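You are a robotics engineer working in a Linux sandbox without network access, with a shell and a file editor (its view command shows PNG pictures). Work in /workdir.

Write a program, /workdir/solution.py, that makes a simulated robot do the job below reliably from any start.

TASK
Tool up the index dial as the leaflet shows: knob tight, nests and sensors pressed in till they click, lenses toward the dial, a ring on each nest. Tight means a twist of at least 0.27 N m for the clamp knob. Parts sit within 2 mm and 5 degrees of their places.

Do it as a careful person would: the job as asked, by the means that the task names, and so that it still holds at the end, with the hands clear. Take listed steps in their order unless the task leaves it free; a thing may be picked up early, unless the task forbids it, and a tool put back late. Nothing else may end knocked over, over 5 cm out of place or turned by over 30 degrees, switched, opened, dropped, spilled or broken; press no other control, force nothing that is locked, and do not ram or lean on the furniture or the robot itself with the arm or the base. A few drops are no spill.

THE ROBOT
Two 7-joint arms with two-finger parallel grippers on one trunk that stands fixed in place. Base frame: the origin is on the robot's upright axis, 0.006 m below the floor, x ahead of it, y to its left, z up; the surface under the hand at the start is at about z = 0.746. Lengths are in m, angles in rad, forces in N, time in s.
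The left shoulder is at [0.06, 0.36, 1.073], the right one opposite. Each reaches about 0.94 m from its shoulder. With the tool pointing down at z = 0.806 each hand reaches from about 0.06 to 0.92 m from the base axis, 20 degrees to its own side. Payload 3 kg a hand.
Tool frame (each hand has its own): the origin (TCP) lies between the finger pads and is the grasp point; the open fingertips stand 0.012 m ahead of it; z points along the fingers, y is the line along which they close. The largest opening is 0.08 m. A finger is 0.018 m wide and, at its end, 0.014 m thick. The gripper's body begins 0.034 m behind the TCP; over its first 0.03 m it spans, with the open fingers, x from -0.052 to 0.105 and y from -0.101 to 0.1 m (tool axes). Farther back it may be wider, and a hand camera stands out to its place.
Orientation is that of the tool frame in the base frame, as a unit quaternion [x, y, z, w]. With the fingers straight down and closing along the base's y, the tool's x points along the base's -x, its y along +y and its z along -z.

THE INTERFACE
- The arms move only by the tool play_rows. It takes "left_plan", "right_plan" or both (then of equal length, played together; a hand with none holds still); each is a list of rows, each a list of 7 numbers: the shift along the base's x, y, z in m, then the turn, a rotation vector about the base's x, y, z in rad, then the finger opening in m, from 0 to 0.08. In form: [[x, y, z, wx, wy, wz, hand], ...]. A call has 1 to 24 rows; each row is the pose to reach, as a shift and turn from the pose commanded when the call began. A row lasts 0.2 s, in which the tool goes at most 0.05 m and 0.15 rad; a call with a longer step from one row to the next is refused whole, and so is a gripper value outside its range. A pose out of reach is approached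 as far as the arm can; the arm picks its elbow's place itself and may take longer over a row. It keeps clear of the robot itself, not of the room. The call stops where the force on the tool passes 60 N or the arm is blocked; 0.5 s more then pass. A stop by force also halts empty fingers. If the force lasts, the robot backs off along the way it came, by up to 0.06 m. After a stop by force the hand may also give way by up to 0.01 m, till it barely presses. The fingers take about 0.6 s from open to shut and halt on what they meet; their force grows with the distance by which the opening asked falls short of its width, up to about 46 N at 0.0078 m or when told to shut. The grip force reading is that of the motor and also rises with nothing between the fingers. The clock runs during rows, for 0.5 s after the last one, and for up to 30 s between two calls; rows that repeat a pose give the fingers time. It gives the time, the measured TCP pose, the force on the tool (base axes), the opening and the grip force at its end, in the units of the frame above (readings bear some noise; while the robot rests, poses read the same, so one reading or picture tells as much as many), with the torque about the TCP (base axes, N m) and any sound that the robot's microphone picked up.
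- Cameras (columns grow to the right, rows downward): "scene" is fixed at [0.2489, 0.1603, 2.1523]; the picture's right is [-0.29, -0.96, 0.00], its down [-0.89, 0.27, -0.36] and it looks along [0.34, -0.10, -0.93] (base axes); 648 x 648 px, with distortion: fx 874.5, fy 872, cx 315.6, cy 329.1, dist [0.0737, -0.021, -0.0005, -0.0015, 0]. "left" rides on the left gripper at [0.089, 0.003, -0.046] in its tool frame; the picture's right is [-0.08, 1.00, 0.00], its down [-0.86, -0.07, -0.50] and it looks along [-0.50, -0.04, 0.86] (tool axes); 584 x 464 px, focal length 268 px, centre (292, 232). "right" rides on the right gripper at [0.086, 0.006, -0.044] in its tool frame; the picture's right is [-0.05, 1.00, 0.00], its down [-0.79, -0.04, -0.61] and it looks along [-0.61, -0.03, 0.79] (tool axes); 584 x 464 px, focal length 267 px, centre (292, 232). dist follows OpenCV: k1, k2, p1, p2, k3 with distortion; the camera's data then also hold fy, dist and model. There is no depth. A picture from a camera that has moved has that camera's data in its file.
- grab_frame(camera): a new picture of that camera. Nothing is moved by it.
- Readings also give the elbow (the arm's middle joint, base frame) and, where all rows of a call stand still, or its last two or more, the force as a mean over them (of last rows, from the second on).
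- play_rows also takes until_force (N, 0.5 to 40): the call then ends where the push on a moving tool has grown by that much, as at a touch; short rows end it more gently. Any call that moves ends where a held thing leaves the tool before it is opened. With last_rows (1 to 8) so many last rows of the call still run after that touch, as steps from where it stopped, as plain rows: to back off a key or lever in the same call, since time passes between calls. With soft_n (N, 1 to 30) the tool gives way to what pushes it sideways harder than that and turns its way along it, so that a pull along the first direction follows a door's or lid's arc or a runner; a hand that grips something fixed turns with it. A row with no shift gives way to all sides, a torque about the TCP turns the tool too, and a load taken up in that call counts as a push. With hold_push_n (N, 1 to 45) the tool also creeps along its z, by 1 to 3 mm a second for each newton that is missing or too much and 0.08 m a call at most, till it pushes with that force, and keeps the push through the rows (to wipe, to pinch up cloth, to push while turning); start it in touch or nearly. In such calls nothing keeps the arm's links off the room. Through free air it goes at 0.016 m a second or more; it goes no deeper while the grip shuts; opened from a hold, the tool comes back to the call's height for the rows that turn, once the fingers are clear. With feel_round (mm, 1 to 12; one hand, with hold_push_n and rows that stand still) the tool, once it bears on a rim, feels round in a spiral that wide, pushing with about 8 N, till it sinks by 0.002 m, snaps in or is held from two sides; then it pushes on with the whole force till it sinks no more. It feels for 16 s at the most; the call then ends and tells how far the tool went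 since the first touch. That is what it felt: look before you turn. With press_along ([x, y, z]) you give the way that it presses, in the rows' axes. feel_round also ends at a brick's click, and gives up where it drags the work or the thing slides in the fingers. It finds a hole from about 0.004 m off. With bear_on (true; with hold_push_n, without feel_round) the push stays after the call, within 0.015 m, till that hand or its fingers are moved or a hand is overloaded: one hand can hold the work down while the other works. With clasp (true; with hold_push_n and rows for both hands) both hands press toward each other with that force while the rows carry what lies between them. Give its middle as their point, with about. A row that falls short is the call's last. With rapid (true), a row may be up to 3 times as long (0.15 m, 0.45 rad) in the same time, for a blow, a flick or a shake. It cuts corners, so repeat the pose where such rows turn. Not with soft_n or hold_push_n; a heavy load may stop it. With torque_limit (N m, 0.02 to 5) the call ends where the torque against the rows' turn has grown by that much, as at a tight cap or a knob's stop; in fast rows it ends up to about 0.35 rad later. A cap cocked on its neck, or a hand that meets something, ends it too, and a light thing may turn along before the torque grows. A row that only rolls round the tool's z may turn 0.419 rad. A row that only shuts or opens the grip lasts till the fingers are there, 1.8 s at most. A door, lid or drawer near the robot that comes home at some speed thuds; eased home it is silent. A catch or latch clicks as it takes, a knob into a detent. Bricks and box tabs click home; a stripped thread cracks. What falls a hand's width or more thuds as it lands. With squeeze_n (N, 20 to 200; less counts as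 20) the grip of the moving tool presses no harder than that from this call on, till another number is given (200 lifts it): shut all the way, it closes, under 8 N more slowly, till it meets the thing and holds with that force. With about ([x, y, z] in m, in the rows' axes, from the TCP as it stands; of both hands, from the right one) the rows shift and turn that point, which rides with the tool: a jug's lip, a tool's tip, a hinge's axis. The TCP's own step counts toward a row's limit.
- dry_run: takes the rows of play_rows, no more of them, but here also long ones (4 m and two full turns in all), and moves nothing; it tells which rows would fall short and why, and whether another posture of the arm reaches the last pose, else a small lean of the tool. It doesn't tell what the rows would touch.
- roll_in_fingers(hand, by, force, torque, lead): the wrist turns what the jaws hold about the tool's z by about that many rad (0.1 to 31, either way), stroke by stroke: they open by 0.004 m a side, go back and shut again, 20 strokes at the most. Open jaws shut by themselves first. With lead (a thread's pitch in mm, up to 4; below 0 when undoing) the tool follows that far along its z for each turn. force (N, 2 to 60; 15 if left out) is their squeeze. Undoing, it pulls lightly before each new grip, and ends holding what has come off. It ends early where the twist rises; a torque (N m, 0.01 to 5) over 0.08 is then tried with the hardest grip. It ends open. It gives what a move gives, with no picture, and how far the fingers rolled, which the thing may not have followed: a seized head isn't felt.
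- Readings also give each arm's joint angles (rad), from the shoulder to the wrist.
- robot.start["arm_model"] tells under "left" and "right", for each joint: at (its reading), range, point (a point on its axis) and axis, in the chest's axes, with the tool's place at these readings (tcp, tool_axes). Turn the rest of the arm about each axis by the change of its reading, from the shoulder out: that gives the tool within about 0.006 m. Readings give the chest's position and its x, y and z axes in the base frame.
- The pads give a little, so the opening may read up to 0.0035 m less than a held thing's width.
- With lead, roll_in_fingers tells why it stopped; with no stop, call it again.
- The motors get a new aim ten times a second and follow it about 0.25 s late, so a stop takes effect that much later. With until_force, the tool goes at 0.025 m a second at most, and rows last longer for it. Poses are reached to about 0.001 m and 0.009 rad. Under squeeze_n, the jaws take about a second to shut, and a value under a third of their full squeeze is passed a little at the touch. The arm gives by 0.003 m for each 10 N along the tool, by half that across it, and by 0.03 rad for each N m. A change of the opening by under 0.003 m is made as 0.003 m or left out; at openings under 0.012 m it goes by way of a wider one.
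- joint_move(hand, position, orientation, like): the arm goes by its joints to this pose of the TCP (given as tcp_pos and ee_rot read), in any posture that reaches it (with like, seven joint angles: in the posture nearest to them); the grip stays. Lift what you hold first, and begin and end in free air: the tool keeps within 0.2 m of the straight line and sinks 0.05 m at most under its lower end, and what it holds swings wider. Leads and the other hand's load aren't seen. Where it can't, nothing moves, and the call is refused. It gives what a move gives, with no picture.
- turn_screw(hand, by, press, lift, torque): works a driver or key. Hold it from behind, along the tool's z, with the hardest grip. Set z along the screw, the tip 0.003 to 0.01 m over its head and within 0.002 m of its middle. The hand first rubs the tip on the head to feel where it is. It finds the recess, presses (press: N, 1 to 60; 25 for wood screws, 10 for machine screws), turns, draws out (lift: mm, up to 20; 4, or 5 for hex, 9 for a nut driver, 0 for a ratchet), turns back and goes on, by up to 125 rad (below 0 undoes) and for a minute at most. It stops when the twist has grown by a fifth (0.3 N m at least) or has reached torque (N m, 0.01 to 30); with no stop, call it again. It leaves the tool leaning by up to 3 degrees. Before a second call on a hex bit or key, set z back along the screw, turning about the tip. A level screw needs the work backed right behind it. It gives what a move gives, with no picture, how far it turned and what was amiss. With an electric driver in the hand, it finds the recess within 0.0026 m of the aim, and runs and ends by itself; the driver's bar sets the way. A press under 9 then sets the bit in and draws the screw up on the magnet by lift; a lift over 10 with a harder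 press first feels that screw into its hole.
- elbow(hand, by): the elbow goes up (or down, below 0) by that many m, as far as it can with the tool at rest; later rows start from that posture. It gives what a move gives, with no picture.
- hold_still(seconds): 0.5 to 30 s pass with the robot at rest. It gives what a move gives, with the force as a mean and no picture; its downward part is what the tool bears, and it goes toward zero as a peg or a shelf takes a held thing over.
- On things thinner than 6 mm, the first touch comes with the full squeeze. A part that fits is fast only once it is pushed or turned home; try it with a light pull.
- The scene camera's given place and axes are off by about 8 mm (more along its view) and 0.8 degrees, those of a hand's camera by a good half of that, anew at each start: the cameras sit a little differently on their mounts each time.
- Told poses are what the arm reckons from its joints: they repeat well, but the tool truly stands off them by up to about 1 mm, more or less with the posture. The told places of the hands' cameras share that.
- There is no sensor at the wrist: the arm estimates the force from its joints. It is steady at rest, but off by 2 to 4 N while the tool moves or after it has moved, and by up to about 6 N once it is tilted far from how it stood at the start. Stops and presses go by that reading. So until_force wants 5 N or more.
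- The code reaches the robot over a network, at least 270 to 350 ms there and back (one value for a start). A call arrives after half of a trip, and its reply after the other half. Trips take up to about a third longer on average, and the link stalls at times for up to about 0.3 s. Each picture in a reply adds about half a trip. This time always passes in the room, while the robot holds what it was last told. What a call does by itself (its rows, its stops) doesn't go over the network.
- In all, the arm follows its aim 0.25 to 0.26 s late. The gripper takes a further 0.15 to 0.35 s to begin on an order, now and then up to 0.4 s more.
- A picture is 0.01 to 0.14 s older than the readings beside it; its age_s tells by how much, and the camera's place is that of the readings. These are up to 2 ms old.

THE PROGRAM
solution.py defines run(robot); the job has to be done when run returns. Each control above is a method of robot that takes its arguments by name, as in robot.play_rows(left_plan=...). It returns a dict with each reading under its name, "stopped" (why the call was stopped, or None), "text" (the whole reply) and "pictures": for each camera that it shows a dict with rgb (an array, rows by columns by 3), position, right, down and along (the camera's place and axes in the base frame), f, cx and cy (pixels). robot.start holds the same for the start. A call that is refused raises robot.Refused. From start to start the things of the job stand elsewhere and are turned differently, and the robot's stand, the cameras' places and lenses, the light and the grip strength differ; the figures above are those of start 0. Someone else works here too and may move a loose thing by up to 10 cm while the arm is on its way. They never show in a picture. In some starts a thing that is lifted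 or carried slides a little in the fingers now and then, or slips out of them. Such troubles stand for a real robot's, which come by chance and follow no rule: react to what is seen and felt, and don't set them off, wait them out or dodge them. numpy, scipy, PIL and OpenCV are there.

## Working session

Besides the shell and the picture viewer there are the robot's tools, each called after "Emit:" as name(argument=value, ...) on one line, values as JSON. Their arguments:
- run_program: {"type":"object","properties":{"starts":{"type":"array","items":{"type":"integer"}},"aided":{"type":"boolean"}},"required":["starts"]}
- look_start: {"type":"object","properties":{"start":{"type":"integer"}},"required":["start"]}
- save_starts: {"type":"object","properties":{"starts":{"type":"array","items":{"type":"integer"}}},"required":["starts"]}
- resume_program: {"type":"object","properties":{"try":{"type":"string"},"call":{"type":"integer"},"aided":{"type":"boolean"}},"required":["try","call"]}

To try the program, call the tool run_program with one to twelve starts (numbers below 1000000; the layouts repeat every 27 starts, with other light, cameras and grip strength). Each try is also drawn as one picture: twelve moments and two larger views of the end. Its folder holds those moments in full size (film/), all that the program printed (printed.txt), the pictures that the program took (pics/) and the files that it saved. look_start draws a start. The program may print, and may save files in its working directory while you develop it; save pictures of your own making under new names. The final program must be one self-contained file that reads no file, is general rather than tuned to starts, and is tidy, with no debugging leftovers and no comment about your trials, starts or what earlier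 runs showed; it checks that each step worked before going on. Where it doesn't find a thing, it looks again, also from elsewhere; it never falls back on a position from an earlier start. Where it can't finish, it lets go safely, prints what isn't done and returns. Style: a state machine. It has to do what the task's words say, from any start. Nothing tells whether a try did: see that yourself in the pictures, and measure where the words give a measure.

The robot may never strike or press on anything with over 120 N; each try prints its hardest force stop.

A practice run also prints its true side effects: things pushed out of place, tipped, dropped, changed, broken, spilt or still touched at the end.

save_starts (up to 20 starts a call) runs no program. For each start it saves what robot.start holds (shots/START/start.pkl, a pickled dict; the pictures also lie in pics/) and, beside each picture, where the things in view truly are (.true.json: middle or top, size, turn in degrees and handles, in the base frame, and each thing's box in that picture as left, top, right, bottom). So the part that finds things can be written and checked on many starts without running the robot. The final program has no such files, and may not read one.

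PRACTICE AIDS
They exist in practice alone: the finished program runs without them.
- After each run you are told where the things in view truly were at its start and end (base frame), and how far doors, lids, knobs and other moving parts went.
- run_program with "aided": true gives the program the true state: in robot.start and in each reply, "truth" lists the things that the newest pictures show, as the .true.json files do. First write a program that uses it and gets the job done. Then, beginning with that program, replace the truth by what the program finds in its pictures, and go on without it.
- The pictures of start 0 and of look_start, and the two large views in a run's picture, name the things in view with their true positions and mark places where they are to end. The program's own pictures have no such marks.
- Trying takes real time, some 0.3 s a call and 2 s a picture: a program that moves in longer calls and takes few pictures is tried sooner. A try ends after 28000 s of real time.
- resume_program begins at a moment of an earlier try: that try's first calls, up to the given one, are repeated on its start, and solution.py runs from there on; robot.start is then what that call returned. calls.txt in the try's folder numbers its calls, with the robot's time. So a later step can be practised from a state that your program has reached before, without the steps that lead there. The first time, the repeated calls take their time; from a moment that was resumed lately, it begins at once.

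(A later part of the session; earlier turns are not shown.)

Emit:
run_program(starts=[1098,1099,1100,1101,1102,1103,1104,1105,1106], aided=false)

```text
start 1098: the program ran to its end; ended at 1503 s after 636 calls; force stops 0; side effects: none; picture: runs/026_start1098/film.png
truly, at the start (base frame, m): dial plate middle [0.576, 0.189, 0.757], turned -67.0 degrees; pull dowel middle [0.425, 0.215, 0.763], turned -10.0 degrees; pull dowel middle [0.486, 0.061, 0.763], turned -33.0 degrees; thick washer middle [0.397, 0.365, 0.748], turned 24.0 degrees; sample ring middle [0.612, -0.168, 0.763], turned 61.0 degrees; sample ring middle [0.671, -0.176, 0.763], turned -65.0 degrees; sample ring middle [0.604, -0.226, 0.763], turned 22.0 degrees; sample ring middle [0.663, -0.233, 0.763], turned -144.0 degrees; sample ring middle [0.596, -0.283, 0.763], turned -98.0 degrees; sample ring middle [0.656, -0.291, 0.763], turned 40.0 degrees; ring sensor middle [0.524, 0.401, 0.752], turned 109.0 degrees; ring sensor middle [0.466, 0.356, 0.752], turned -1.0 degrees; clamp knob middle [0.693, 0.379, 0.758], turned -80.0 degrees; ring nest middle [0.392, -0.132, 0.761], turned 88.0 degrees; ring nest middle [0.65, 0.052, 0.761], turned 46.0 degrees; ring nest middle [0.532, -0.121, 0.762], turned 79.0 degrees
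truly, at the end (base frame, m): dial plate middle [0.497, -0.033, 0.821], turned -84.0 degrees; pull dowel middle [0.536, -0.029, 0.817], turned -97.0 degrees; pull dowel middle [0.457, -0.037, 0.817], turned -123.0 degrees; thick washer middle [0.496, -0.033, 0.838], turned -60.0 degrees; sample ring middle [0.555, 0.009, 0.837], turned 12.0 degrees; sample ring middle [0.489, 0.038, 0.837], turned -14.0 degrees; sample ring middle [0.431, -0.004, 0.837], turned 102.0 degrees; sample ring middle [0.504, -0.105, 0.837], turned -107.0 degrees; sample ring middle [0.438, -0.075, 0.837], turned -87.0 degrees; sample ring middle [0.562, -0.063, 0.837], turned 112.0 degrees; ring sensor middle [0.618, -0.058, 0.824], turned -84.0 degrees; ring sensor middle [0.61, 0.018, 0.824], turned -84.0 degrees; clamp knob middle [0.495, -0.034, 0.857], turned -149.0 degrees; ring nest middle [0.504, -0.105, 0.826], turned -149.0 degrees; ring nest middle [0.555, 0.009, 0.826], turned 58.0 degrees; ring nest middle [0.489, 0.038, 0.826], turned 59.0 degrees
Trouble in "pick": the washer is not where it was
The index dial is tooled up.

start 1099: the program ran to its end; ended at 1392 s after 603 calls; force stops 0; side effects: none; picture: runs/026_start1099/film.png
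truly, at the start (base frame, m): dial plate middle [0.697, -0.009, 0.761], turned -114.0 degrees; pull dowel middle [0.56, -0.229, 0.767], turned 32.0 degrees; pull dowel middle [0.912, 0.126, 0.767], turned -18.0 degrees; thick washer middle [0.551, 0.171, 0.752], turned 104.0 degrees; sample ring middle [0.722, -0.366, 0.767], turned 4.0 degrees; sample ring middle [0.776, -0.393, 0.767], turned -116.0 degrees; sample ring middle [0.697, -0.418, 0.767], turned 52.0 degrees; sample ring middle [0.75, -0.445, 0.767], turned 4.0 degrees; sample ring middle [0.671, -0.47, 0.767], turned 80.0 degrees; sample ring middle [0.725, -0.497, 0.767], turned 57.0 degrees; ring sensor middle [0.697, 0.139, 0.756], turned -11.0 degrees; ring sensor middle [0.503, -0.026, 0.756], turned 98.0 degrees; clamp knob middle [0.638, 0.175, 0.762], turned 145.0 degrees; ring nest middle [0.483, -0.32, 0.765], turned 3.0 degrees; ring nest middle [0.829, -0.155, 0.765], turned 166.0 degrees; ring nest middle [0.687, -0.317, 0.766], turned 137.0 degrees
truly, at the end (base frame, m): dial plate middle [0.643, -0.205, 0.825], turned -95.0 degrees; pull dowel middle [0.603, -0.201, 0.821], turned -99.0 degrees; pull dowel middle [0.683, -0.208, 0.821], turned -15.0 degrees; thick washer middle [0.643, -0.205, 0.842], turned 71.0 degrees; sample ring middle [0.578, -0.234, 0.84], turned -42.0 degrees; sample ring middle [0.702, -0.246, 0.841], turned -40.0 degrees; sample ring middle [0.636, -0.277, 0.841], turned 84.0 degrees; sample ring middle [0.708, -0.174, 0.841], turned 22.0 degrees; sample ring middle [0.65, -0.133, 0.84], turned 122.0 degrees; sample ring middle [0.584, -0.163, 0.84], turned 125.0 degrees; ring sensor middle [0.764, -0.178, 0.828], turned -95.0 degrees; ring sensor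 middle [0.757, -0.254, 0.828], turned -95.0 degrees; clamp knob middle [0.643, -0.204, 0.861], turned 104.0 degrees; ring nest middle [0.65, -0.133, 0.83], turned 36.0 degrees; ring nest middle [0.637, -0.276, 0.83], turned -51.0 degrees; ring nest middle [0.578, -0.235, 0.83], turned 98.0 degrees
The index dial is tooled up.

start 1100: the program ran to its end; ended at 1536 s after 668 calls; force stops 0; side effects: none; picture: runs/026_start1100/film.png
truly, at the start (base frame, m): dial plate middle [0.535, 0.13, 0.753], turned -105.0 degrees; pull dowel middle [0.456, 0.27, 0.759], turned -168.0 degrees; pull dowel middle [0.375, 0.028, 0.759], turned 10.0 degrees; thick washer middle [0.324, -0.022, 0.744], turned 105.0 degrees; sample ring middle [0.555, -0.239, 0.759], turned -136.0 degrees; sample ring middle [0.615, -0.234, 0.759], turned -86.0 degrees; sample ring middle [0.56, -0.297, 0.759], turned -45.0 degrees; sample ring middle [0.62, -0.292, 0.759], turned 86.0 degrees; sample ring middle [0.564, -0.355, 0.759], turned -159.0 degrees; sample ring middle [0.624, -0.35, 0.759], turned 75.0 degrees; ring sensor middle [0.381, 0.346, 0.748], turned 71.0 degrees; ring sensor middle [0.38, 0.262, 0.748], turned 14.0 degrees; clamp knob middle [0.526, 0.371, 0.754], turned 74.0 degrees; ring nest middle [0.33, -0.074, 0.757], turned -1.0 degrees; ring nest middle [0.406, -0.454, 0.757], turned -99.0 degrees; ring nest middle [0.642, -0.474, 0.757], turned -110.0 degrees
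truly, at the end (base frame, m): dial plate middle [0.467, -0.08, 0.817], turned -85.0 degrees; pull dowel middle [0.507, -0.077, 0.813], turned 107.0 degrees; pull dowel middle [0.427, -0.083, 0.813], turned -72.0 degrees; thick washer middle [0.467, -0.08, 0.834], turned 41.0 degrees; sample ring middle [0.408, -0.12, 0.832], turned -42.0 degrees; sample ring middle [0.473, -0.151, 0.833], turned -75.0 degrees; sample ring middle [0.532, -0.111, 0.833], turned 22.0 degrees; sample ring middle [0.526, -0.039, 0.833], turned 97.0 degrees; sample ring middle [0.461, -0.007, 0.832], turned -119.0 degrees; sample ring middle [0.402, -0.048, 0.832], turned 153.0 degrees; ring sensor middle [0.582, -0.032, 0.82], turned -85.0 degrees; ring sensor middle [0.588, -0.108, 0.82], turned -85.0 degrees; clamp knob middle [0.468, -0.08, 0.853], turned -18.0 degrees; ring nest middle [0.402, -0.049, 0.822], turned -52.0 degrees; ring nest middle [0.532, -0.11, 0.822], turned -102.0 degrees; ring nest middle [0.408, -0.121, 0.822], turned -74.0 degrees
Trouble in "pick": the nest is not where it was
The index dial is tooled up.

start 1101: the program ran to its end; ended at 1451 s after 626 calls; force stops 0; side effects: none; picture: runs/026_start1101/film.png
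truly, at the start (base frame, m): dial plate middle [0.673, 0.152, 0.743], turned -163.0 degrees; pull dowel middle [0.5, -0.03, 0.749], turned 11.0 degrees; pull dowel middle [0.802, 0.338, 0.749], turned -26.0 degrees; thick washer middle [0.485, 0.08, 0.735], turned 65.0 degrees; sample ring middle [0.725, -0.261, 0.75], turned -158.0 degrees; sample ring middle [0.785, -0.257, 0.75], turned 117.0 degrees; sample ring middle [0.73, -0.319, 0.75], turned -142.0 degrees; sample ring middle [0.79, -0.315, 0.75], turned 174.0 degrees; sample ring middle [0.734, -0.377, 0.75], turned 95.0 degrees; sample ring middle [0.794, -0.372, 0.75], turned -24.0 degrees; ring sensor middle [0.565, -0.17, 0.738], turned -171.0 degrees; ring sensor middle [0.518, 0.289, 0.738], turned -27.0 degrees; clamp knob middle [0.666, 0.32, 0.745], turned 76.0 degrees; ring nest middle [0.694, -0.466, 0.748], turned 110.0 degrees; ring nest middle [0.844, -0.041, 0.748], turned 24.0 degrees; ring nest middle [0.726, -0.193, 0.748], turned -90.0 degrees
truly, at the end (base frame, m): dial plate middle [0.651, -0.091, 0.807], turned 93.0 degrees; pull dowel middle [0.691, -0.089, 0.803], turned 20.0 degrees; pull dowel middle [0.611, -0.093, 0.803], turned 17.0 degrees; thick washer middle [0.651, -0.09, 0.825], turned 72.0 degrees; sample ring middle [0.711, -0.051, 0.823], turned 137.0 degrees; sample ring middle [0.647, -0.019, 0.823], turned 154.0 degrees; sample ring middle [0.587, -0.058, 0.823], turned -65.0 degrees; sample ring middle [0.59, -0.13, 0.823], turned -170.0 degrees; sample ring middle [0.655, -0.162, 0.823], turned 120.0 degrees; sample ring middle [0.715, -0.123, 0.823], turned 62.0 degrees; ring sensor middle [0.767, -0.046, 0.81], turned -86.0 degrees; ring sensor middle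 [0.771, -0.121, 0.81], turned -86.0 degrees; clamp knob middle [0.652, -0.09, 0.844], turned 24.0 degrees; ring nest middle [0.647, -0.019, 0.812], turned 129.0 degrees; ring nest middle [0.591, -0.13, 0.812], turned 175.0 degrees; ring nest middle [0.711, -0.051, 0.812], turned -134.0 degrees
The index dial is tooled up.

start 1102: the program ran to its end; ended at 1434 s after 610 calls; force stops 0; side effects: none; picture: runs/026_start1102/film.png
truly, at the start (base frame, m): dial plate middle [0.684, 0.214, 0.753], turned -86.0 degrees; pull dowel middle [0.447, 0.237, 0.759], turned 60.0 degrees; pull dowel middle [0.464, 0.317, 0.759], turned 13.0 degrees; thick washer middle [0.503, 0.367, 0.744], turned 160.0 degrees; sample ring middle [0.656, -0.172, 0.759], turned -90.0 degrees; sample ring middle [0.716, -0.171, 0.759], turned -95.0 degrees; sample ring middle [0.656, -0.23, 0.759], turned -68.0 degrees; sample ring middle [0.716, -0.229, 0.759], turned 125.0 degrees; sample ring middle [0.657, -0.288, 0.759], turned -163.0 degrees; sample ring middle [0.717, -0.287, 0.759], turned -149.0 degrees; ring sensor middle [0.658, 0.421, 0.748], turned -177.0 degrees; ring sensor middle [0.584, -0.105, 0.753], turned -145.0 degrees; clamp knob middle [0.458, 0.471, 0.754], turned 167.0 degrees; ring nest middle [0.501, -0.094, 0.757], turned 41.0 degrees; ring nest middle [0.45, -0.244, 0.757], turned 111.0 degrees; ring nest middle [0.452, 0.033, 0.757], turned -176.0 degrees
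truly, at the end (base frame, m): dial plate middle [0.599, -0.011, 0.817], turned -86.0 degrees; pull dowel middle [0.639, -0.009, 0.813], turned -19.0 degrees; pull dowel middle [0.559, -0.014, 0.813], turned -78.0 degrees; thick washer middle [0.6, -0.012, 0.834], turned 50.0 degrees; sample ring middle [0.659, 0.028, 0.832], turned -154.0 degrees; sample ring middle [0.595, 0.061, 0.832], turned -104.0 degrees; sample ring middle [0.535, 0.021, 0.832], turned 6.0 degrees; sample ring middle [0.539, -0.051, 0.832], turned 134.0 degrees; sample ring middle [0.603, -0.083, 0.832], turned -137.0 degrees; sample ring middle [0.663, -0.043, 0.832], turned -74.0 degrees; ring sensor middle [0.715, 0.033, 0.82], turned -86.0 degrees; ring sensor middle [0.719, -0.043, 0.82], turned -87.0 degrees; clamp knob middle [0.598, -0.011, 0.853], turned 158.0 degrees; ring nest middle [0.595, 0.061, 0.821], turned 142.0 degrees; ring nest middle [0.535, 0.021, 0.821], turned -161.0 degrees; ring nest middle [0.664, -0.043, 0.821], turned 49.0 degrees
The index dial is tooled up.

start 1103: the program ran to its end; ended at 1783 s after 789 calls; force stops 0; side effects: none; picture: runs/026_start1103/film.png
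truly, at the start (base frame, m): dial plate middle [0.567, 0.219, 0.746], turned 14.0 degrees; pull dowel middle [0.466, 0.087, 0.752], turned -83.0 degrees; pull dowel middle [0.551, 0.371, 0.752], turned -74.0 degrees; thick washer middle [0.452, 0.291, 0.738], turned -93.0 degrees; sample ring middle [0.463, -0.215, 0.753], turned -79.0 degrees; sample ring middle [0.522, -0.204, 0.753], turned 39.0 degrees; sample ring middle [0.474, -0.272, 0.753], turned -56.0 degrees; sample ring middle [0.533, -0.261, 0.753], turned 103.0 degrees; sample ring middle [0.485, -0.329, 0.753], turned -69.0 degrees; sample ring middle [0.544, -0.318, 0.753], turned 162.0 degrees; ring sensor middle [0.584, 0.055, 0.741], turned 46.0 degrees; ring sensor middle [0.458, 0.057, 0.745], turned -180.0 degrees; clamp knob middle [0.463, 0.415, 0.748], turned 88.0 degrees; ring nest middle [0.424, -0.135, 0.751], turned -147.0 degrees; ring nest middle [0.611, -0.234, 0.751], turned 165.0 degrees; ring nest middle [0.605, -0.349, 0.751], turned -138.0 degrees
truly, at the end (base frame, m): dial plate middle [0.45, -0.044, 0.81], turned -96.0 degrees; pull dowel middle [0.49, -0.048, 0.806], turned -142.0 degrees; pull dowel middle [0.41, -0.04, 0.806], turned -55.0 degrees; thick washer middle [0.45, -0.044, 0.828], turned -121.0 degrees; sample ring middle [0.458, 0.028, 0.826], turned -31.0 degrees; sample ring middle [0.516, -0.015, 0.826], turned 140.0 degrees; sample ring middle [0.392, -0.001, 0.826], turned 1.0 degrees; sample ring middle [0.384, -0.073, 0.826], turned 62.0 degrees; sample ring middle [0.442, -0.116, 0.826], turned -155.0 degrees; sample ring middle [0.508, -0.086, 0.826], turned 116.0 degrees; ring sensor middle [0.564, -0.094, 0.813], turned -96.0 degrees; ring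 sensor middle [0.572, -0.018, 0.813], turned -96.0 degrees; clamp knob middle [0.449, -0.045, 0.847], turned -125.0 degrees; ring nest middle [0.516, -0.015, 0.815], turned -176.0 degrees; ring nest middle [0.458, 0.028, 0.815], turned 146.0 degrees; ring nest middle [0.392, -0.001, 0.815], turned -70.0 degrees
Trouble in "check": the sensor does not sit right
Trouble in "pick": the sensor is not where it was
The index dial is tooled up.

start 1104: the program ran to its end; ended at 1606 s after 697 calls; force stops 0; side effects: none; picture: runs/026_start1104/film.png
truly, at the start (base frame, m): dial plate middle [0.575, 0.196, 0.752], turned -119.0 degrees; pull dowel middle [0.47, 0.369, 0.758], turned -151.0 degrees; pull dowel middle [0.312, -0.094, 0.758], turned 34.0 degrees; thick washer middle [0.544, 0.442, 0.743], turned -113.0 degrees; sample ring middle [0.492, -0.229, 0.758], turned 94.0 degrees; sample ring middle [0.552, -0.237, 0.758], turned -145.0 degrees; sample ring middle [0.484, -0.286, 0.758], turned 77.0 degrees; sample ring middle [0.544, -0.294, 0.758], turned 178.0 degrees; sample ring middle [0.477, -0.344, 0.758], turned -98.0 degrees; sample ring middle [0.536, -0.352, 0.758], turned -150.0 degrees; ring sensor middle [0.471, 0.033, 0.757], turned 86.0 degrees; ring sensor middle [0.637, 0.004, 0.747], turned -143.0 degrees; clamp knob middle [0.402, 0.37, 0.753], turned -92.0 degrees; ring nest middle [0.508, -0.168, 0.756], turned 8.0 degrees; ring nest middle [0.612, -0.096, 0.756], turned -38.0 degrees; ring nest middle [0.394, -0.405, 0.756], turned -19.0 degrees
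truly, at the end (base frame, m): dial plate middle [0.448, -0.033, 0.816], turned -96.0 degrees; pull dowel middle [0.409, -0.029, 0.812], turned -174.0 degrees; pull dowel middle [0.488, -0.038, 0.812], turned 126.0 degrees; thick washer middle [0.449, -0.033, 0.833], turned -144.0 degrees; sample ring middle [0.383, -0.062, 0.831], turned 17.0 degrees; sample ring middle [0.441, -0.105, 0.831], turned -142.0 degrees; sample ring middle [0.506, -0.076, 0.831], turned 137.0 degrees; sample ring middle [0.514, -0.005, 0.831], turned -151.0 degrees; sample ring middle [0.456, 0.038, 0.831], turned -46.0 degrees; sample ring middle [0.39, 0.009, 0.831], turned -73.0 degrees; ring sensor middle [0.562, -0.084, 0.819], turned -96.0 degrees; ring sensor middle [0.57, -0.008, 0.819], turned -96.0 degrees; clamp knob middle [0.448, -0.032, 0.852], turned 119.0 degrees; ring nest middle [0.39, 0.009, 0.821], turned 29.0 degrees; ring nest middle [0.507, -0.076, 0.821], turned 58.0 degrees; ring nest middle [0.456, 0.038, 0.821], turned -23.0 degrees
Trouble in "pick": the dial plate is not where it was
The index dial is tooled up.

start 1105: the program ran to its end; ended at 1459 s after 604 calls; force stops 0; side effects: none; picture: runs/026_start1105/film.png
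truly, at the start (base frame, m): dial plate middle [0.56, 0.215, 0.756], turned -73.0 degrees; pull dowel middle [0.344, 0.353, 0.762], turned -16.0 degrees; pull dowel middle [0.453, 0.386, 0.762], turned -154.0 degrees; thick washer middle [0.653, 0.435, 0.747], turned 66.0 degrees; sample ring middle [0.521, -0.155, 0.762], turned -112.0 degrees; sample ring middle [0.579, -0.139, 0.762], turned -173.0 degrees; sample ring middle [0.536, -0.211, 0.762], turned -74.0 degrees; sample ring middle [0.594, -0.194, 0.762], turned -153.0 degrees; sample ring middle [0.552, -0.266, 0.762], turned -74.0 degrees; sample ring middle [0.61, -0.25, 0.762], turned 32.0 degrees; ring sensor middle [0.582, 0.056, 0.761], turned -161.0 degrees; ring sensor middle [0.394, 0.393, 0.751], turned 39.0 degrees; clamp knob middle [0.581, 0.405, 0.757], turned -179.0 degrees; ring nest middle [0.366, 0.086, 0.76], turned -6.0 degrees; ring nest middle [0.783, -0.155, 0.76], turned -155.0 degrees; ring nest middle [0.324, -0.119, 0.76], turned -37.0 degrees
truly, at the end (base frame, m): dial plate middle [0.488, 0.005, 0.82], turned -92.0 degrees; pull dowel middle [0.448, 0.007, 0.816], turned -33.0 degrees; pull dowel middle [0.528, 0.004, 0.816], turned -169.0 degrees; thick washer middle [0.488, 0.005, 0.837], turned 39.0 degrees; sample ring middle [0.491, 0.077, 0.835], turned -125.0 degrees; sample ring middle [0.552, 0.039, 0.836], turned 107.0 degrees; sample ring middle [0.427, 0.044, 0.835], turned -25.0 degrees; sample ring middle [0.424, -0.028, 0.836], turned -167.0 degrees; sample ring middle [0.486, -0.067, 0.836], turned -63.0 degrees; sample ring middle [0.549, -0.033, 0.836], turned 96.0 degrees; ring sensor middle [0.607, 0.039, 0.823], turned -92.0 degrees; ring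 sensor middle [0.605, -0.037, 0.823], turned -92.0 degrees; clamp knob middle [0.488, 0.006, 0.856], turned 99.0 degrees; ring nest middle [0.549, -0.033, 0.825], turned -141.0 degrees; ring nest middle [0.491, 0.077, 0.825], turned 178.0 degrees; ring nest middle [0.424, -0.028, 0.825], turned -56.0 degrees
The index dial is tooled up.

start 1106: the program ran to its end; ended at 1599 s after 690 calls; force stops 0; side effects: none; picture: runs/026_start1106/film.png
truly, at the start (base frame, m): dial plate middle [0.595, 0.158, 0.744], turned -63.0 degrees; pull dowel middle [0.424, 0.032, 0.749], turned -80.0 degrees; pull dowel middle [0.444, 0.315, 0.749], turned -31.0 degrees; thick washer middle [0.531, 0.334, 0.735], turned -153.0 degrees; sample ring middle [0.577, -0.184, 0.75], turned -86.0 degrees; sample ring middle [0.637, -0.18, 0.75], turned 117.0 degrees; sample ring middle [0.581, -0.242, 0.75], turned 135.0 degrees; sample ring middle [0.641, -0.238, 0.75], turned -139.0 degrees; sample ring middle [0.585, -0.3, 0.75], turned -86.0 degrees; sample ring middle [0.645, -0.296, 0.75], turned 21.0 degrees; ring sensor middle [0.384, 0.302, 0.738], turned -101.0 degrees; ring sensor middle [0.564, 0.343, 0.738], turned 39.0 degrees; clamp knob middle [0.69, 0.334, 0.745], turned -73.0 degrees; ring nest middle [0.729, -0.092, 0.748], turned -83.0 degrees; ring nest middle [0.377, -0.279, 0.748], turned 101.0 degrees; ring nest middle [0.542, -0.418, 0.748], turned -172.0 degrees
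truly, at the end (base frame, m): dial plate middle [0.535, -0.043, 0.807], turned -88.0 degrees; pull dowel middle [0.575, -0.041, 0.804], turned 166.0 degrees; pull dowel middle [0.495, -0.044, 0.803], turned -114.0 degrees; thick washer middle [0.535, -0.043, 0.825], turned 77.0 degrees; sample ring middle [0.532, 0.029, 0.823], turned -92.0 degrees; sample ring middle [0.596, -0.004, 0.823], turned 57.0 degrees; sample ring middle [0.472, -0.009, 0.823], turned -165.0 degrees; sample ring middle [0.475, -0.081, 0.823], turned -132.0 degrees; sample ring middle [0.538, -0.114, 0.823], turned -61.0 degrees; sample ring middle [0.598, -0.077, 0.823], turned 84.0 degrees; ring sensor middle [0.654, -0.077, 0.811], turned -88.0 degrees; ring sensor middle [0.652, -0.001, 0.811], turned -89.0 degrees; clamp knob middle [0.534, -0.043, 0.844], turned -143.0 degrees; ring nest middle [0.599, -0.077, 0.812], turned -95.0 degrees; ring nest middle [0.533, 0.029, 0.812], turned -157.0 degrees; ring nest middle [0.472, -0.009, 0.812], turned -72.0 degrees
Trouble in "pick": the sensor is not where it was
Trouble in "insert": the sensor left the right hand
The index dial is tooled up.
```

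```bash
cd /workdir/dev; cat endv.py; python endv.py 026; ls -la ../pics/m.png
```

```text
"""endv.py runprefix -> pics/m.png : the last pictures of each try"""
import sys,glob,cv2,numpy as np
from PIL import Image
ims=[]
for d in sorted(glob.glob(f'/workdir/runs/{sys.argv[1]}*'),key=lambda d:int(d.split('start')[-1])):
    fs=sorted(glob.glob(d+'/pics/*.png'))
    for f in (fs[-4],fs[-3])[:int(sys.argv[2]) if len(sys.argv)>2 else 1]:
        im=np.array(Image.open(f).convert('RGB'))[72:392,132:452].copy();cv2.putText(im,d.split('start')[-1],(3,18),0,.6,(255,255,0),2);ims.append(im)
c=4 if len(ims) not in(5,10) else 5;ims+=[ims[0]*0]*(-len(ims)%c)
Image.fromarray(np.vstack([np.hstack(ims[i:i+c]) for i in range(0,len(ims),c)])).save('/workdir/pics/m.png')
-rw-r--r-- 1 agent agent 1326016 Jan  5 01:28 ../pics/m.png
```

View /workdir/pics/m.png

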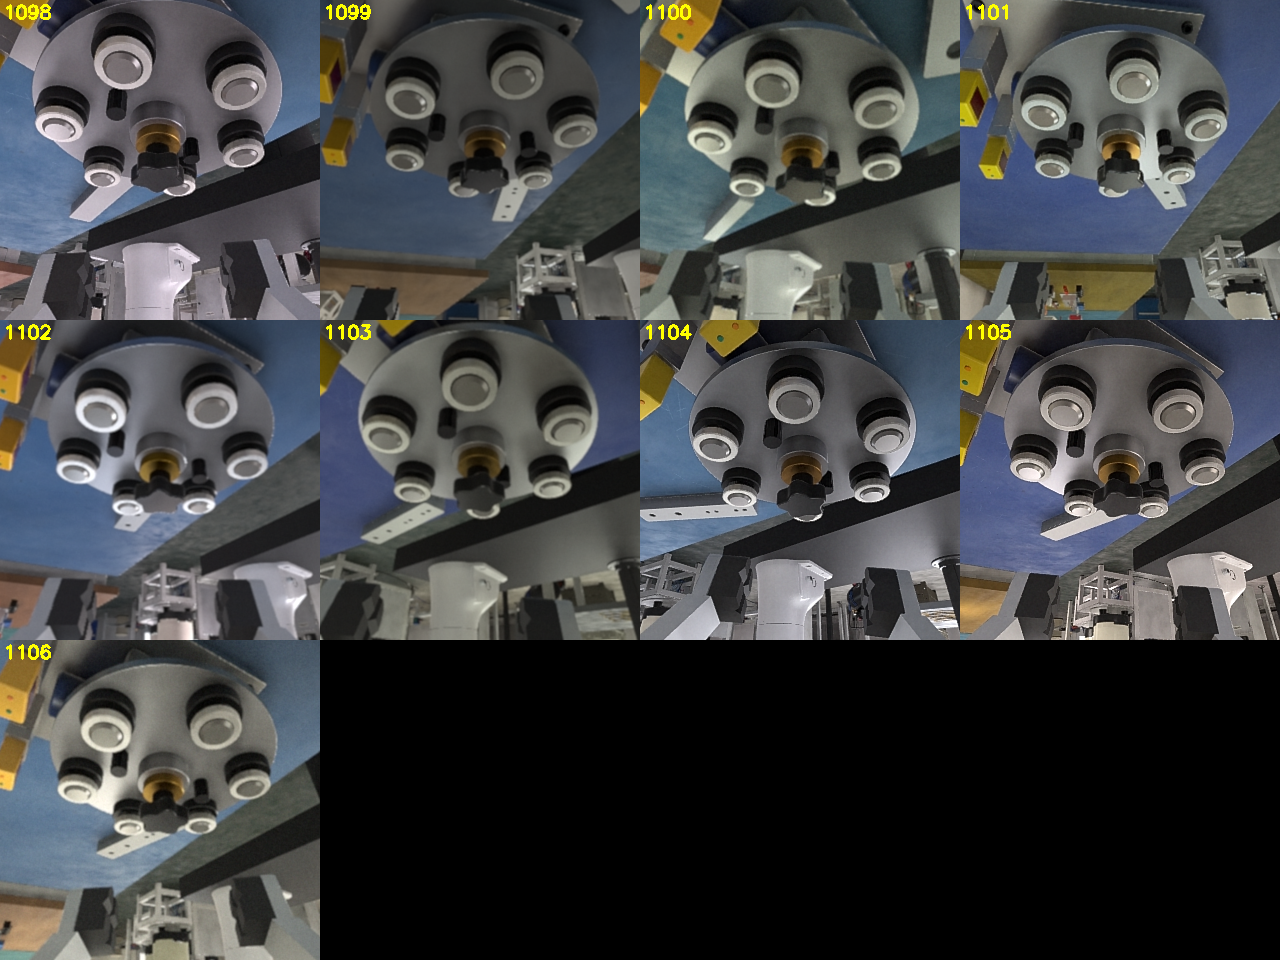

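Emit:
run_program(starts=[2700,2701,2702,2703,2704,2705,2706,2707,2708], aided=false)

```text
start 2700: the program ran to its end; ended at 1625 s after 660 calls; force stops 0; side effects: none; picture: runs/027_start2700/film.png
truly, at the start (base frame, m): dial plate middle [0.808, 0.199, 0.759], turned -4.0 degrees; pull dowel middle [0.536, 0.341, 0.765], turned 19.0 degrees; pull dowel middle [0.806, 0.373, 0.765], turned -74.0 degrees; thick washer middle [0.535, 0.215, 0.75], turned 172.0 degrees; sample ring middle [0.743, -0.137, 0.765], turned -110.0 degrees; sample ring middle [0.802, -0.143, 0.765], turned -9.0 degrees; sample ring middle [0.737, -0.195, 0.765], turned 175.0 degrees; sample ring middle [0.797, -0.2, 0.765], turned -82.0 degrees; sample ring middle [0.732, -0.253, 0.765], turned -100.0 degrees; sample ring middle [0.792, -0.258, 0.765], turned -27.0 degrees; ring sensor middle [0.694, -0.09, 0.758], turned 54.0 degrees; ring sensor middle [0.841, -0.072, 0.76], turned 72.0 degrees; clamp knob middle [0.571, 0.398, 0.76], turned -9.0 degrees; ring nest middle [0.588, -0.362, 0.763], turned -170.0 degrees; ring nest middle [0.882, -0.195, 0.763], turned 142.0 degrees; ring nest middle [0.561, -0.014, 0.763], turned -48.0 degrees
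truly, at the end (base frame, m): dial plate middle [0.693, 0.009, 0.823], turned -89.0 degrees; pull dowel middle [0.653, 0.008, 0.819], turned 60.0 degrees; pull dowel middle [0.733, 0.009, 0.819], turned -44.0 degrees; thick washer middle [0.693, 0.009, 0.84], turned 143.0 degrees; sample ring middle [0.755, 0.045, 0.838], turned -170.0 degrees; sample ring middle [0.693, 0.081, 0.838], turned -22.0 degrees; sample ring middle [0.631, 0.044, 0.838], turned -110.0 degrees; sample ring middle [0.631, -0.028, 0.838], turned -76.0 degrees; sample ring middle [0.694, -0.063, 0.838], turned -77.0 degrees; sample ring middle [0.756, -0.027, 0.838], turned 31.0 degrees; ring sensor middle [0.812, -0.028, 0.826], turned -89.0 degrees; ring sensor middle [0.811, 0.048, 0.826], turned -89.0 degrees; clamp knob middle [0.694, 0.007, 0.859], turned -72.0 degrees; ring nest middle [0.631, 0.044, 0.827], turned -92.0 degrees; ring nest middle [0.694, -0.063, 0.827], turned -90.0 degrees; ring nest middle [0.756, -0.027, 0.827], turned 33.0 degrees
The index dial is tooled up.

start 2701: the program ran to its end; ended at 1458 s after 624 calls; force stops 0; side effects: none; picture: runs/027_start2701/film.png
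truly, at the start (base frame, m): dial plate middle [0.759, 0.204, 0.752], turned 177.0 degrees; pull dowel middle [0.502, 0.026, 0.758], turned -87.0 degrees; pull dowel middle [0.512, -0.045, 0.758], turned 86.0 degrees; thick washer middle [0.622, 0.169, 0.744], turned 113.0 degrees; sample ring middle [0.715, -0.175, 0.759], turned -47.0 degrees; sample ring middle [0.774, -0.178, 0.759], turned -151.0 degrees; sample ring middle [0.711, -0.233, 0.759], turned -48.0 degrees; sample ring middle [0.771, -0.236, 0.759], turned -9.0 degrees; sample ring middle [0.707, -0.291, 0.759], turned 107.0 degrees; sample ring middle [0.767, -0.294, 0.759], turned -93.0 degrees; ring sensor middle [0.569, -0.049, 0.751], turned 3.0 degrees; ring sensor middle [0.488, 0.299, 0.747], turned -140.0 degrees; clamp knob middle [0.76, 0.353, 0.754], turned 129.0 degrees; ring nest middle [0.558, 0.005, 0.756], turned 73.0 degrees; ring nest middle [0.876, -0.039, 0.756], turned 113.0 degrees; ring nest middle [0.788, -0.374, 0.756], turned 116.0 degrees
truly, at the end (base frame, m): dial plate middle [0.662, -0.019, 0.816], turned 94.0 degrees; pull dowel middle [0.622, -0.022, 0.812], turned 175.0 degrees; pull dowel middle [0.702, -0.017, 0.812], turned -149.0 degrees; thick washer middle [0.662, -0.02, 0.834], turned 103.0 degrees; sample ring middle [0.722, 0.02, 0.832], turned -103.0 degrees; sample ring middle [0.658, 0.052, 0.832], turned -157.0 degrees; sample ring middle [0.598, 0.012, 0.832], turned 22.0 degrees; sample ring middle [0.602, -0.06, 0.832], turned -4.0 degrees; sample ring middle [0.667, -0.092, 0.832], turned 118.0 degrees; sample ring middle [0.727, -0.051, 0.832], turned -15.0 degrees; ring sensor middle [0.778, 0.026, 0.819], turned -86.0 degrees; ring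 sensor middle [0.782, -0.05, 0.819], turned -86.0 degrees; clamp knob middle [0.663, -0.018, 0.853], turned 72.0 degrees; ring nest middle [0.658, 0.052, 0.821], turned 124.0 degrees; ring nest middle [0.722, 0.02, 0.821], turned -18.0 degrees; ring nest middle [0.666, -0.091, 0.821], turned 124.0 degrees
The index dial is tooled up.

start 2702: the program ran to its end; ended at 1537 s after 686 calls; force stops 0; side effects: none; picture: runs/027_start2702/film.png
truly, at the start (base frame, m): dial plate middle [0.754, 0.044, 0.748], turned -104.0 degrees; pull dowel middle [0.893, 0.202, 0.754], turned 121.0 degrees; pull dowel middle [0.666, 0.202, 0.754], turned 166.0 degrees; thick washer middle [0.586, 0.316, 0.739], turned 34.0 degrees; sample ring middle [0.695, -0.316, 0.754], turned 154.0 degrees; sample ring middle [0.746, -0.285, 0.754], turned -16.0 degrees; sample ring middle [0.725, -0.365, 0.754], turned -50.0 degrees; sample ring middle [0.776, -0.334, 0.754], turned 109.0 degrees; sample ring middle [0.755, -0.415, 0.754], turned -59.0 degrees; sample ring middle [0.806, -0.384, 0.754], turned -138.0 degrees; ring sensor middle [0.553, -0.211, 0.743], turned 95.0 degrees; ring sensor middle [0.815, 0.252, 0.743], turned -127.0 degrees; clamp knob middle [0.513, 0.072, 0.749], turned -99.0 degrees; ring nest middle [0.674, -0.223, 0.753], turned -97.0 degrees; ring nest middle [0.822, -0.215, 0.752], turned 71.0 degrees; ring nest middle [0.549, -0.068, 0.752], turned 141.0 degrees
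truly, at the end (base frame, m): dial plate middle [0.655, -0.131, 0.812], turned -95.0 degrees; pull dowel middle [0.695, -0.134, 0.808], turned 100.0 degrees; pull dowel middle [0.615, -0.127, 0.808], turned -150.0 degrees; thick washer middle [0.655, -0.13, 0.829], turned 24.0 degrees; sample ring middle [0.59, -0.161, 0.827], turned 144.0 degrees; sample ring middle [0.648, -0.203, 0.827], turned -48.0 degrees; sample ring middle [0.721, -0.101, 0.827], turned -60.0 degrees; sample ring middle [0.714, -0.172, 0.827], turned 151.0 degrees; sample ring middle [0.597, -0.089, 0.827], turned -3.0 degrees; sample ring middle [0.662, -0.059, 0.827], turned -125.0 degrees; ring sensor middle [0.776, -0.105, 0.815], turned -96.0 degrees; ring sensor middle [0.769, -0.18, 0.815], turned -96.0 degrees; clamp knob middle [0.654, -0.131, 0.848], turned -139.0 degrees; ring nest middle [0.721, -0.101, 0.817], turned -102.0 degrees; ring nest middle [0.648, -0.202, 0.817], turned 115.0 degrees; ring nest middle [0.714, -0.172, 0.817], turned 124.0 degrees
The index dial is tooled up.

start 2703: the program ran to its end; ended at 1460 s after 617 calls; force stops 0; side effects: none; picture: runs/027_start2703/film.png
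truly, at the start (base frame, m): dial plate middle [0.769, 0.297, 0.748], turned -80.0 degrees; pull dowel middle [0.88, 0.436, 0.754], turned 118.0 degrees; pull dowel middle [0.642, 0.228, 0.754], turned 36.0 degrees; thick washer middle [0.541, 0.119, 0.74], turned -136.0 degrees; sample ring middle [0.762, -0.121, 0.755], turned 13.0 degrees; sample ring middle [0.816, -0.146, 0.755], turned -115.0 degrees; sample ring middle [0.738, -0.174, 0.755], turned -145.0 degrees; sample ring middle [0.792, -0.199, 0.755], turned -26.0 degrees; sample ring middle [0.713, -0.226, 0.755], turned 141.0 degrees; sample ring middle [0.768, -0.251, 0.755], turned -115.0 degrees; ring sensor middle [0.865, 0.141, 0.743], turned -7.0 degrees; ring sensor middle [0.644, -0.024, 0.753], turned 83.0 degrees; clamp knob middle [0.505, 0.187, 0.75], turned -41.0 degrees; ring nest middle [0.701, -0.338, 0.753], turned -22.0 degrees; ring nest middle [0.706, -0.052, 0.753], turned 173.0 degrees; ring nest middle [0.863, 0.051, 0.753], turned 22.0 degrees
truly, at the end (base frame, m): dial plate middle [0.669, 0.048, 0.812], turned -90.0 degrees; pull dowel middle [0.628, 0.048, 0.808], turned -39.0 degrees; pull dowel middle [0.708, 0.048, 0.808], turned 85.0 degrees; thick washer middle [0.668, 0.048, 0.83], turned -133.0 degrees; sample ring middle [0.731, 0.085, 0.828], turned -32.0 degrees; sample ring middle [0.606, 0.084, 0.828], turned -67.0 degrees; sample ring middle [0.669, 0.121, 0.828], turned -92.0 degrees; sample ring middle [0.669, -0.023, 0.828], turned -15.0 degrees; sample ring middle [0.606, 0.012, 0.828], turned 166.0 degrees; sample ring middle [0.731, 0.012, 0.828], turned -31.0 degrees; ring sensor middle [0.787, 0.086, 0.815], turned -90.0 degrees; ring sensor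 middle [0.787, 0.01, 0.815], turned -90.0 degrees; clamp knob middle [0.668, 0.047, 0.849], turned -102.0 degrees; ring nest middle [0.669, -0.024, 0.817], turned 61.0 degrees; ring nest middle [0.668, 0.12, 0.817], turned -169.0 degrees; ring nest middle [0.731, 0.085, 0.817], turned -116.0 degrees
The index dial is tooled up.

start 2704: the program ran to its end; ended at 1470 s after 615 calls; force stops 0; side effects: none; picture: runs/027_start2704/film.png
truly, at the start (base frame, m): dial plate middle [0.642, 0.25, 0.745], turned -4.0 degrees; pull dowel middle [0.51, 0.353, 0.751], turned 52.0 degrees; pull dowel middle [0.44, 0.06, 0.751], turned 80.0 degrees; thick washer middle [0.607, 0.549, 0.737], turned 84.0 degrees; sample ring middle [0.612, -0.101, 0.752], turned -75.0 degrees; sample ring middle [0.67, -0.086, 0.752], turned -75.0 degrees; sample ring middle [0.626, -0.157, 0.752], turned -103.0 degrees; sample ring middle [0.684, -0.142, 0.752], turned -145.0 degrees; sample ring middle [0.641, -0.213, 0.752], turned 115.0 degrees; sample ring middle [0.699, -0.198, 0.752], turned 80.0 degrees; ring sensor middle [0.52, 0.501, 0.74], turned -170.0 degrees; ring sensor middle [0.427, 0.215, 0.74], turned 52.0 degrees; clamp knob middle [0.644, 0.416, 0.747], turned -24.0 degrees; ring nest middle [0.506, 0.209, 0.75], turned -29.0 degrees; ring nest middle [0.433, -0.017, 0.75], turned -106.0 degrees; ring nest middle [0.659, -0.288, 0.75], turned 113.0 degrees
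truly, at the end (base frame, m): dial plate middle [0.559, 0.077, 0.809], turned -92.0 degrees; pull dowel middle [0.599, 0.076, 0.805], turned 48.0 degrees; pull dowel middle [0.519, 0.078, 0.805], turned -83.0 degrees; thick washer middle [0.559, 0.077, 0.827], turned 46.0 degrees; sample ring middle [0.561, 0.149, 0.825], turned -64.0 degrees; sample ring middle [0.623, 0.111, 0.825], turned -164.0 degrees; sample ring middle [0.498, 0.114, 0.825], turned -43.0 degrees; sample ring middle [0.496, 0.042, 0.825], turned -157.0 degrees; sample ring middle [0.557, 0.005, 0.825], turned 140.0 degrees; sample ring middle [0.621, 0.04, 0.825], turned 137.0 degrees; ring sensor middle [0.678, 0.112, 0.812], turned -92.0 degrees; ring sensor middle [0.676, 0.036, 0.812], turned -92.0 degrees; clamp knob middle [0.559, 0.075, 0.846], turned -110.0 degrees; ring nest middle [0.621, 0.039, 0.814], turned -111.0 degrees; ring nest middle [0.496, 0.043, 0.814], turned -106.0 degrees; ring nest middle [0.561, 0.149, 0.814], turned 99.0 degrees
The index dial is tooled up.

start 2705: the program ran to its end; ended at 1570 s after 654 calls; force stops 0; side effects: none; picture: runs/027_start2705/film.png
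truly, at the start (base frame, m): dial plate middle [0.523, 0.209, 0.744], turned 172.0 degrees; pull dowel middle [0.319, 0.204, 0.749], turned 135.0 degrees; pull dowel middle [0.673, 0.239, 0.749], turned 65.0 degrees; thick washer middle [0.303, 0.113, 0.735], turned 1.0 degrees; sample ring middle [0.53, -0.165, 0.75], turned 83.0 degrees; sample ring middle [0.587, -0.184, 0.75], turned -73.0 degrees; sample ring middle [0.511, -0.22, 0.75], turned -173.0 degrees; sample ring middle [0.568, -0.239, 0.75], turned -150.0 degrees; sample ring middle [0.493, -0.275, 0.75], turned -108.0 degrees; sample ring middle [0.55, -0.294, 0.75], turned -30.0 degrees; ring sensor middle [0.305, 0.01, 0.738], turned 166.0 degrees; ring sensor middle [0.424, -0.142, 0.738], turned 105.0 degrees; clamp knob middle [0.51, 0.416, 0.745], turned -72.0 degrees; ring nest middle [0.297, -0.11, 0.748], turned 70.0 degrees; ring nest middle [0.632, -0.054, 0.748], turned -156.0 degrees; ring nest middle [0.493, -0.39, 0.748], turned 140.0 degrees
truly, at the end (base frame, m): dial plate middle [0.449, -0.044, 0.808], turned 85.0 degrees; pull dowel middle [0.41, -0.041, 0.804], turned 145.0 degrees; pull dowel middle [0.489, -0.047, 0.804], turned 105.0 degrees; thick washer middle [0.449, -0.044, 0.825], turned -44.0 degrees; sample ring middle [0.514, -0.013, 0.823], turned 140.0 degrees; sample ring middle [0.456, 0.028, 0.823], turned -88.0 degrees; sample ring middle [0.391, -0.003, 0.823], turned -12.0 degrees; sample ring middle [0.443, -0.115, 0.823], turned -140.0 degrees; sample ring middle [0.384, -0.074, 0.823], turned -156.0 degrees; sample ring middle [0.508, -0.085, 0.823], turned -57.0 degrees; ring sensor middle [0.57, -0.015, 0.811], turned -94.0 degrees; ring sensor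 middle [0.564, -0.091, 0.811], turned -95.0 degrees; clamp knob middle [0.448, -0.043, 0.844], turned 158.0 degrees; ring nest middle [0.384, -0.075, 0.812], turned -43.0 degrees; ring nest middle [0.39, -0.003, 0.812], turned -65.0 degrees; ring nest middle [0.455, 0.028, 0.812], turned 173.0 degrees
The index dial is tooled up.

start 2706: the program ran to its end; ended at 1763 s after 725 calls; force stops 0; side effects: none; picture: runs/027_start2706/film.png
truly, at the start (base frame, m): dial plate middle [0.724, 0.186, 0.743], turned -99.0 degrees; pull dowel middle [0.763, 0.297, 0.749], turned 18.0 degrees; pull dowel middle [0.653, 0.05, 0.749], turned 143.0 degrees; thick washer middle [0.584, 0.366, 0.735], turned 157.0 degrees; sample ring middle [0.706, -0.175, 0.75], turned -9.0 degrees; sample ring middle [0.76, -0.149, 0.75], turned -78.0 degrees; sample ring middle [0.73, -0.227, 0.75], turned 40.0 degrees; sample ring middle [0.785, -0.202, 0.75], turned 104.0 degrees; sample ring middle [0.755, -0.28, 0.75], turned -65.0 degrees; sample ring middle [0.809, -0.254, 0.75], turned -65.0 degrees; ring sensor middle [0.667, 0.367, 0.738], turned 116.0 degrees; ring sensor middle [0.47, 0.181, 0.738], turned 57.0 degrees; clamp knob middle [0.515, 0.422, 0.745], turned -42.0 degrees; ring nest middle [0.499, 0.023, 0.747], turned 175.0 degrees; ring nest middle [0.457, -0.271, 0.747], turned 91.0 degrees; ring nest middle [0.509, -0.138, 0.747], turned 83.0 degrees
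truly, at the end (base frame, m): dial plate middle [0.62, -0.034, 0.807], turned -93.0 degrees; pull dowel middle [0.66, -0.036, 0.803], turned 54.0 degrees; pull dowel middle [0.581, -0.033, 0.803], turned 76.0 degrees; thick washer middle [0.62, -0.034, 0.825], turned 159.0 degrees; sample ring middle [0.556, -0.068, 0.823], turned -46.0 degrees; sample ring middle [0.617, -0.106, 0.823], turned -160.0 degrees; sample ring middle [0.681, -0.074, 0.823], turned 89.0 degrees; sample ring middle [0.684, -0.001, 0.823], turned 105.0 degrees; sample ring middle [0.624, 0.038, 0.823], turned -37.0 degrees; sample ring middle [0.559, 0.005, 0.823], turned -8.0 degrees; ring sensor middle [0.737, -0.079, 0.81], turned -93.0 degrees; ring sensor middle [0.741, -0.003, 0.81], turned -93.0 degrees; clamp knob middle [0.619, -0.035, 0.844], turned -175.0 degrees; ring nest middle [0.624, 0.037, 0.812], turned 124.0 degrees; ring nest middle [0.617, -0.106, 0.812], turned -164.0 degrees; ring nest middle [0.56, 0.004, 0.812], turned -5.0 degrees
Trouble in "tighten": the knob did not come tight
Trouble in "tighten": the knob did not come tight
Trouble in "pick": the sensor is not where it was
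The index dial is tooled up.

start 2707: the program ran to its end; ended at 1611 s after 654 calls; force stops 0; side effects: none; picture: runs/027_start2707/film.png
truly, at the start (base frame, m): dial plate middle [0.541, 0.146, 0.75], turned -103.0 degrees; pull dowel middle [0.281, 0.288, 0.756], turned -67.0 degrees; pull dowel middle [0.306, -0.055, 0.756], turned 175.0 degrees; thick washer middle [0.397, 0.331, 0.741], turned -45.0 degrees; sample ring middle [0.534, -0.229, 0.756], turned -53.0 degrees; sample ring middle [0.594, -0.226, 0.756], turned 74.0 degrees; sample ring middle [0.538, -0.287, 0.756], turned 89.0 degrees; sample ring middle [0.598, -0.284, 0.756], turned -87.0 degrees; sample ring middle [0.541, -0.345, 0.756], turned -87.0 degrees; sample ring middle [0.601, -0.342, 0.756], turned -42.0 degrees; ring sensor middle [0.561, -0.152, 0.755], turned -92.0 degrees; ring sensor middle [0.376, 0.016, 0.745], turned 23.0 degrees; clamp knob middle [0.504, 0.304, 0.751], turned 56.0 degrees; ring nest middle [0.479, -0.487, 0.754], turned -57.0 degrees; ring nest middle [0.392, -0.264, 0.761], turned -14.0 degrees; ring nest middle [0.34, -0.196, 0.754], turned 139.0 degrees
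truly, at the end (base frame, m): dial plate middle [0.463, -0.079, 0.814], turned -86.0 degrees; pull dowel middle [0.503, -0.076, 0.81], turned -49.0 degrees; pull dowel middle [0.423, -0.082, 0.81], turned 24.0 degrees; thick washer middle [0.463, -0.079, 0.831], turned -93.0 degrees; sample ring middle [0.404, -0.12, 0.829], turned 55.0 degrees; sample ring middle [0.468, -0.151, 0.829], turned 55.0 degrees; sample ring middle [0.528, -0.111, 0.829], turned 48.0 degrees; sample ring middle [0.523, -0.04, 0.829], turned -70.0 degrees; sample ring middle [0.459, -0.008, 0.829], turned -49.0 degrees; sample ring middle [0.398, -0.048, 0.829], turned 28.0 degrees; ring sensor middle [0.579, -0.034, 0.817], turned -86.0 degrees; ring sensor middle [0.584, -0.11, 0.817], turned -86.0 degrees; clamp knob middle [0.465, -0.079, 0.85], turned 0.0 degrees; ring nest middle [0.523, -0.039, 0.819], turned 2.0 degrees; ring nest middle [0.403, -0.119, 0.819], turned 19.0 degrees; ring nest middle [0.399, -0.048, 0.819], turned 52.0 degrees
The index dial is tooled up.

start 2708: the program ran to its end; ended at 1410 s after 596 calls; force stops 0; side effects: none; picture: runs/027_start2708/film.png
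truly, at the start (base frame, m): dial plate middle [0.68, 0.233, 0.749], turned -28.0 degrees; pull dowel middle [0.446, 0.306, 0.755], turned -76.0 degrees; pull dowel middle [0.624, 0.421, 0.755], turned -55.0 degrees; thick washer middle [0.684, 0.446, 0.741], turned 16.0 degrees; sample ring middle [0.708, -0.079, 0.756], turned -15.0 degrees; sample ring middle [0.768, -0.069, 0.756], turned 56.0 degrees; sample ring middle [0.718, -0.136, 0.756], turned -81.0 degrees; sample ring middle [0.777, -0.126, 0.756], turned -1.0 degrees; sample ring middle [0.727, -0.193, 0.756], turned 69.0 degrees; sample ring middle [0.786, -0.183, 0.756], turned 35.0 degrees; ring sensor middle [0.458, 0.366, 0.744], turned 99.0 degrees; ring sensor middle [0.541, 0.022, 0.744], turned 178.0 degrees; clamp knob middle [0.548, 0.453, 0.751], turned 79.0 degrees; ring nest middle [0.601, -0.381, 0.754], turned 24.0 degrees; ring nest middle [0.757, -0.354, 0.754], turned -48.0 degrees; ring nest middle [0.468, -0.169, 0.754], turned -130.0 degrees
truly, at the end (base frame, m): dial plate middle [0.629, 0.045, 0.813], turned -89.0 degrees; pull dowel middle [0.668, 0.046, 0.809], turned -165.0 degrees; pull dowel middle [0.588, 0.045, 0.809], turned -24.0 degrees; thick washer middle [0.629, 0.045, 0.831], turned -10.0 degrees; sample ring middle [0.627, 0.117, 0.829], turned -16.0 degrees; sample ring middle [0.69, 0.082, 0.829], turned -31.0 degrees; sample ring middle [0.566, 0.081, 0.829], turned -29.0 degrees; sample ring middle [0.567, 0.009, 0.829], turned 2.0 degrees; sample ring middle [0.629, -0.027, 0.829], turned 77.0 degrees; sample ring middle [0.691, 0.01, 0.829], turned 93.0 degrees; ring sensor middle [0.747, 0.009, 0.816], turned -89.0 degrees; ring sensor middle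 [0.746, 0.085, 0.816], turned -89.0 degrees; clamp knob middle [0.63, 0.045, 0.85], turned 0.0 degrees; ring nest middle [0.691, 0.01, 0.818], turned -18.0 degrees; ring nest middle [0.63, -0.027, 0.818], turned -42.0 degrees; ring nest middle [0.566, 0.081, 0.818], turned -114.0 degrees
The index dial is tooled up.
```

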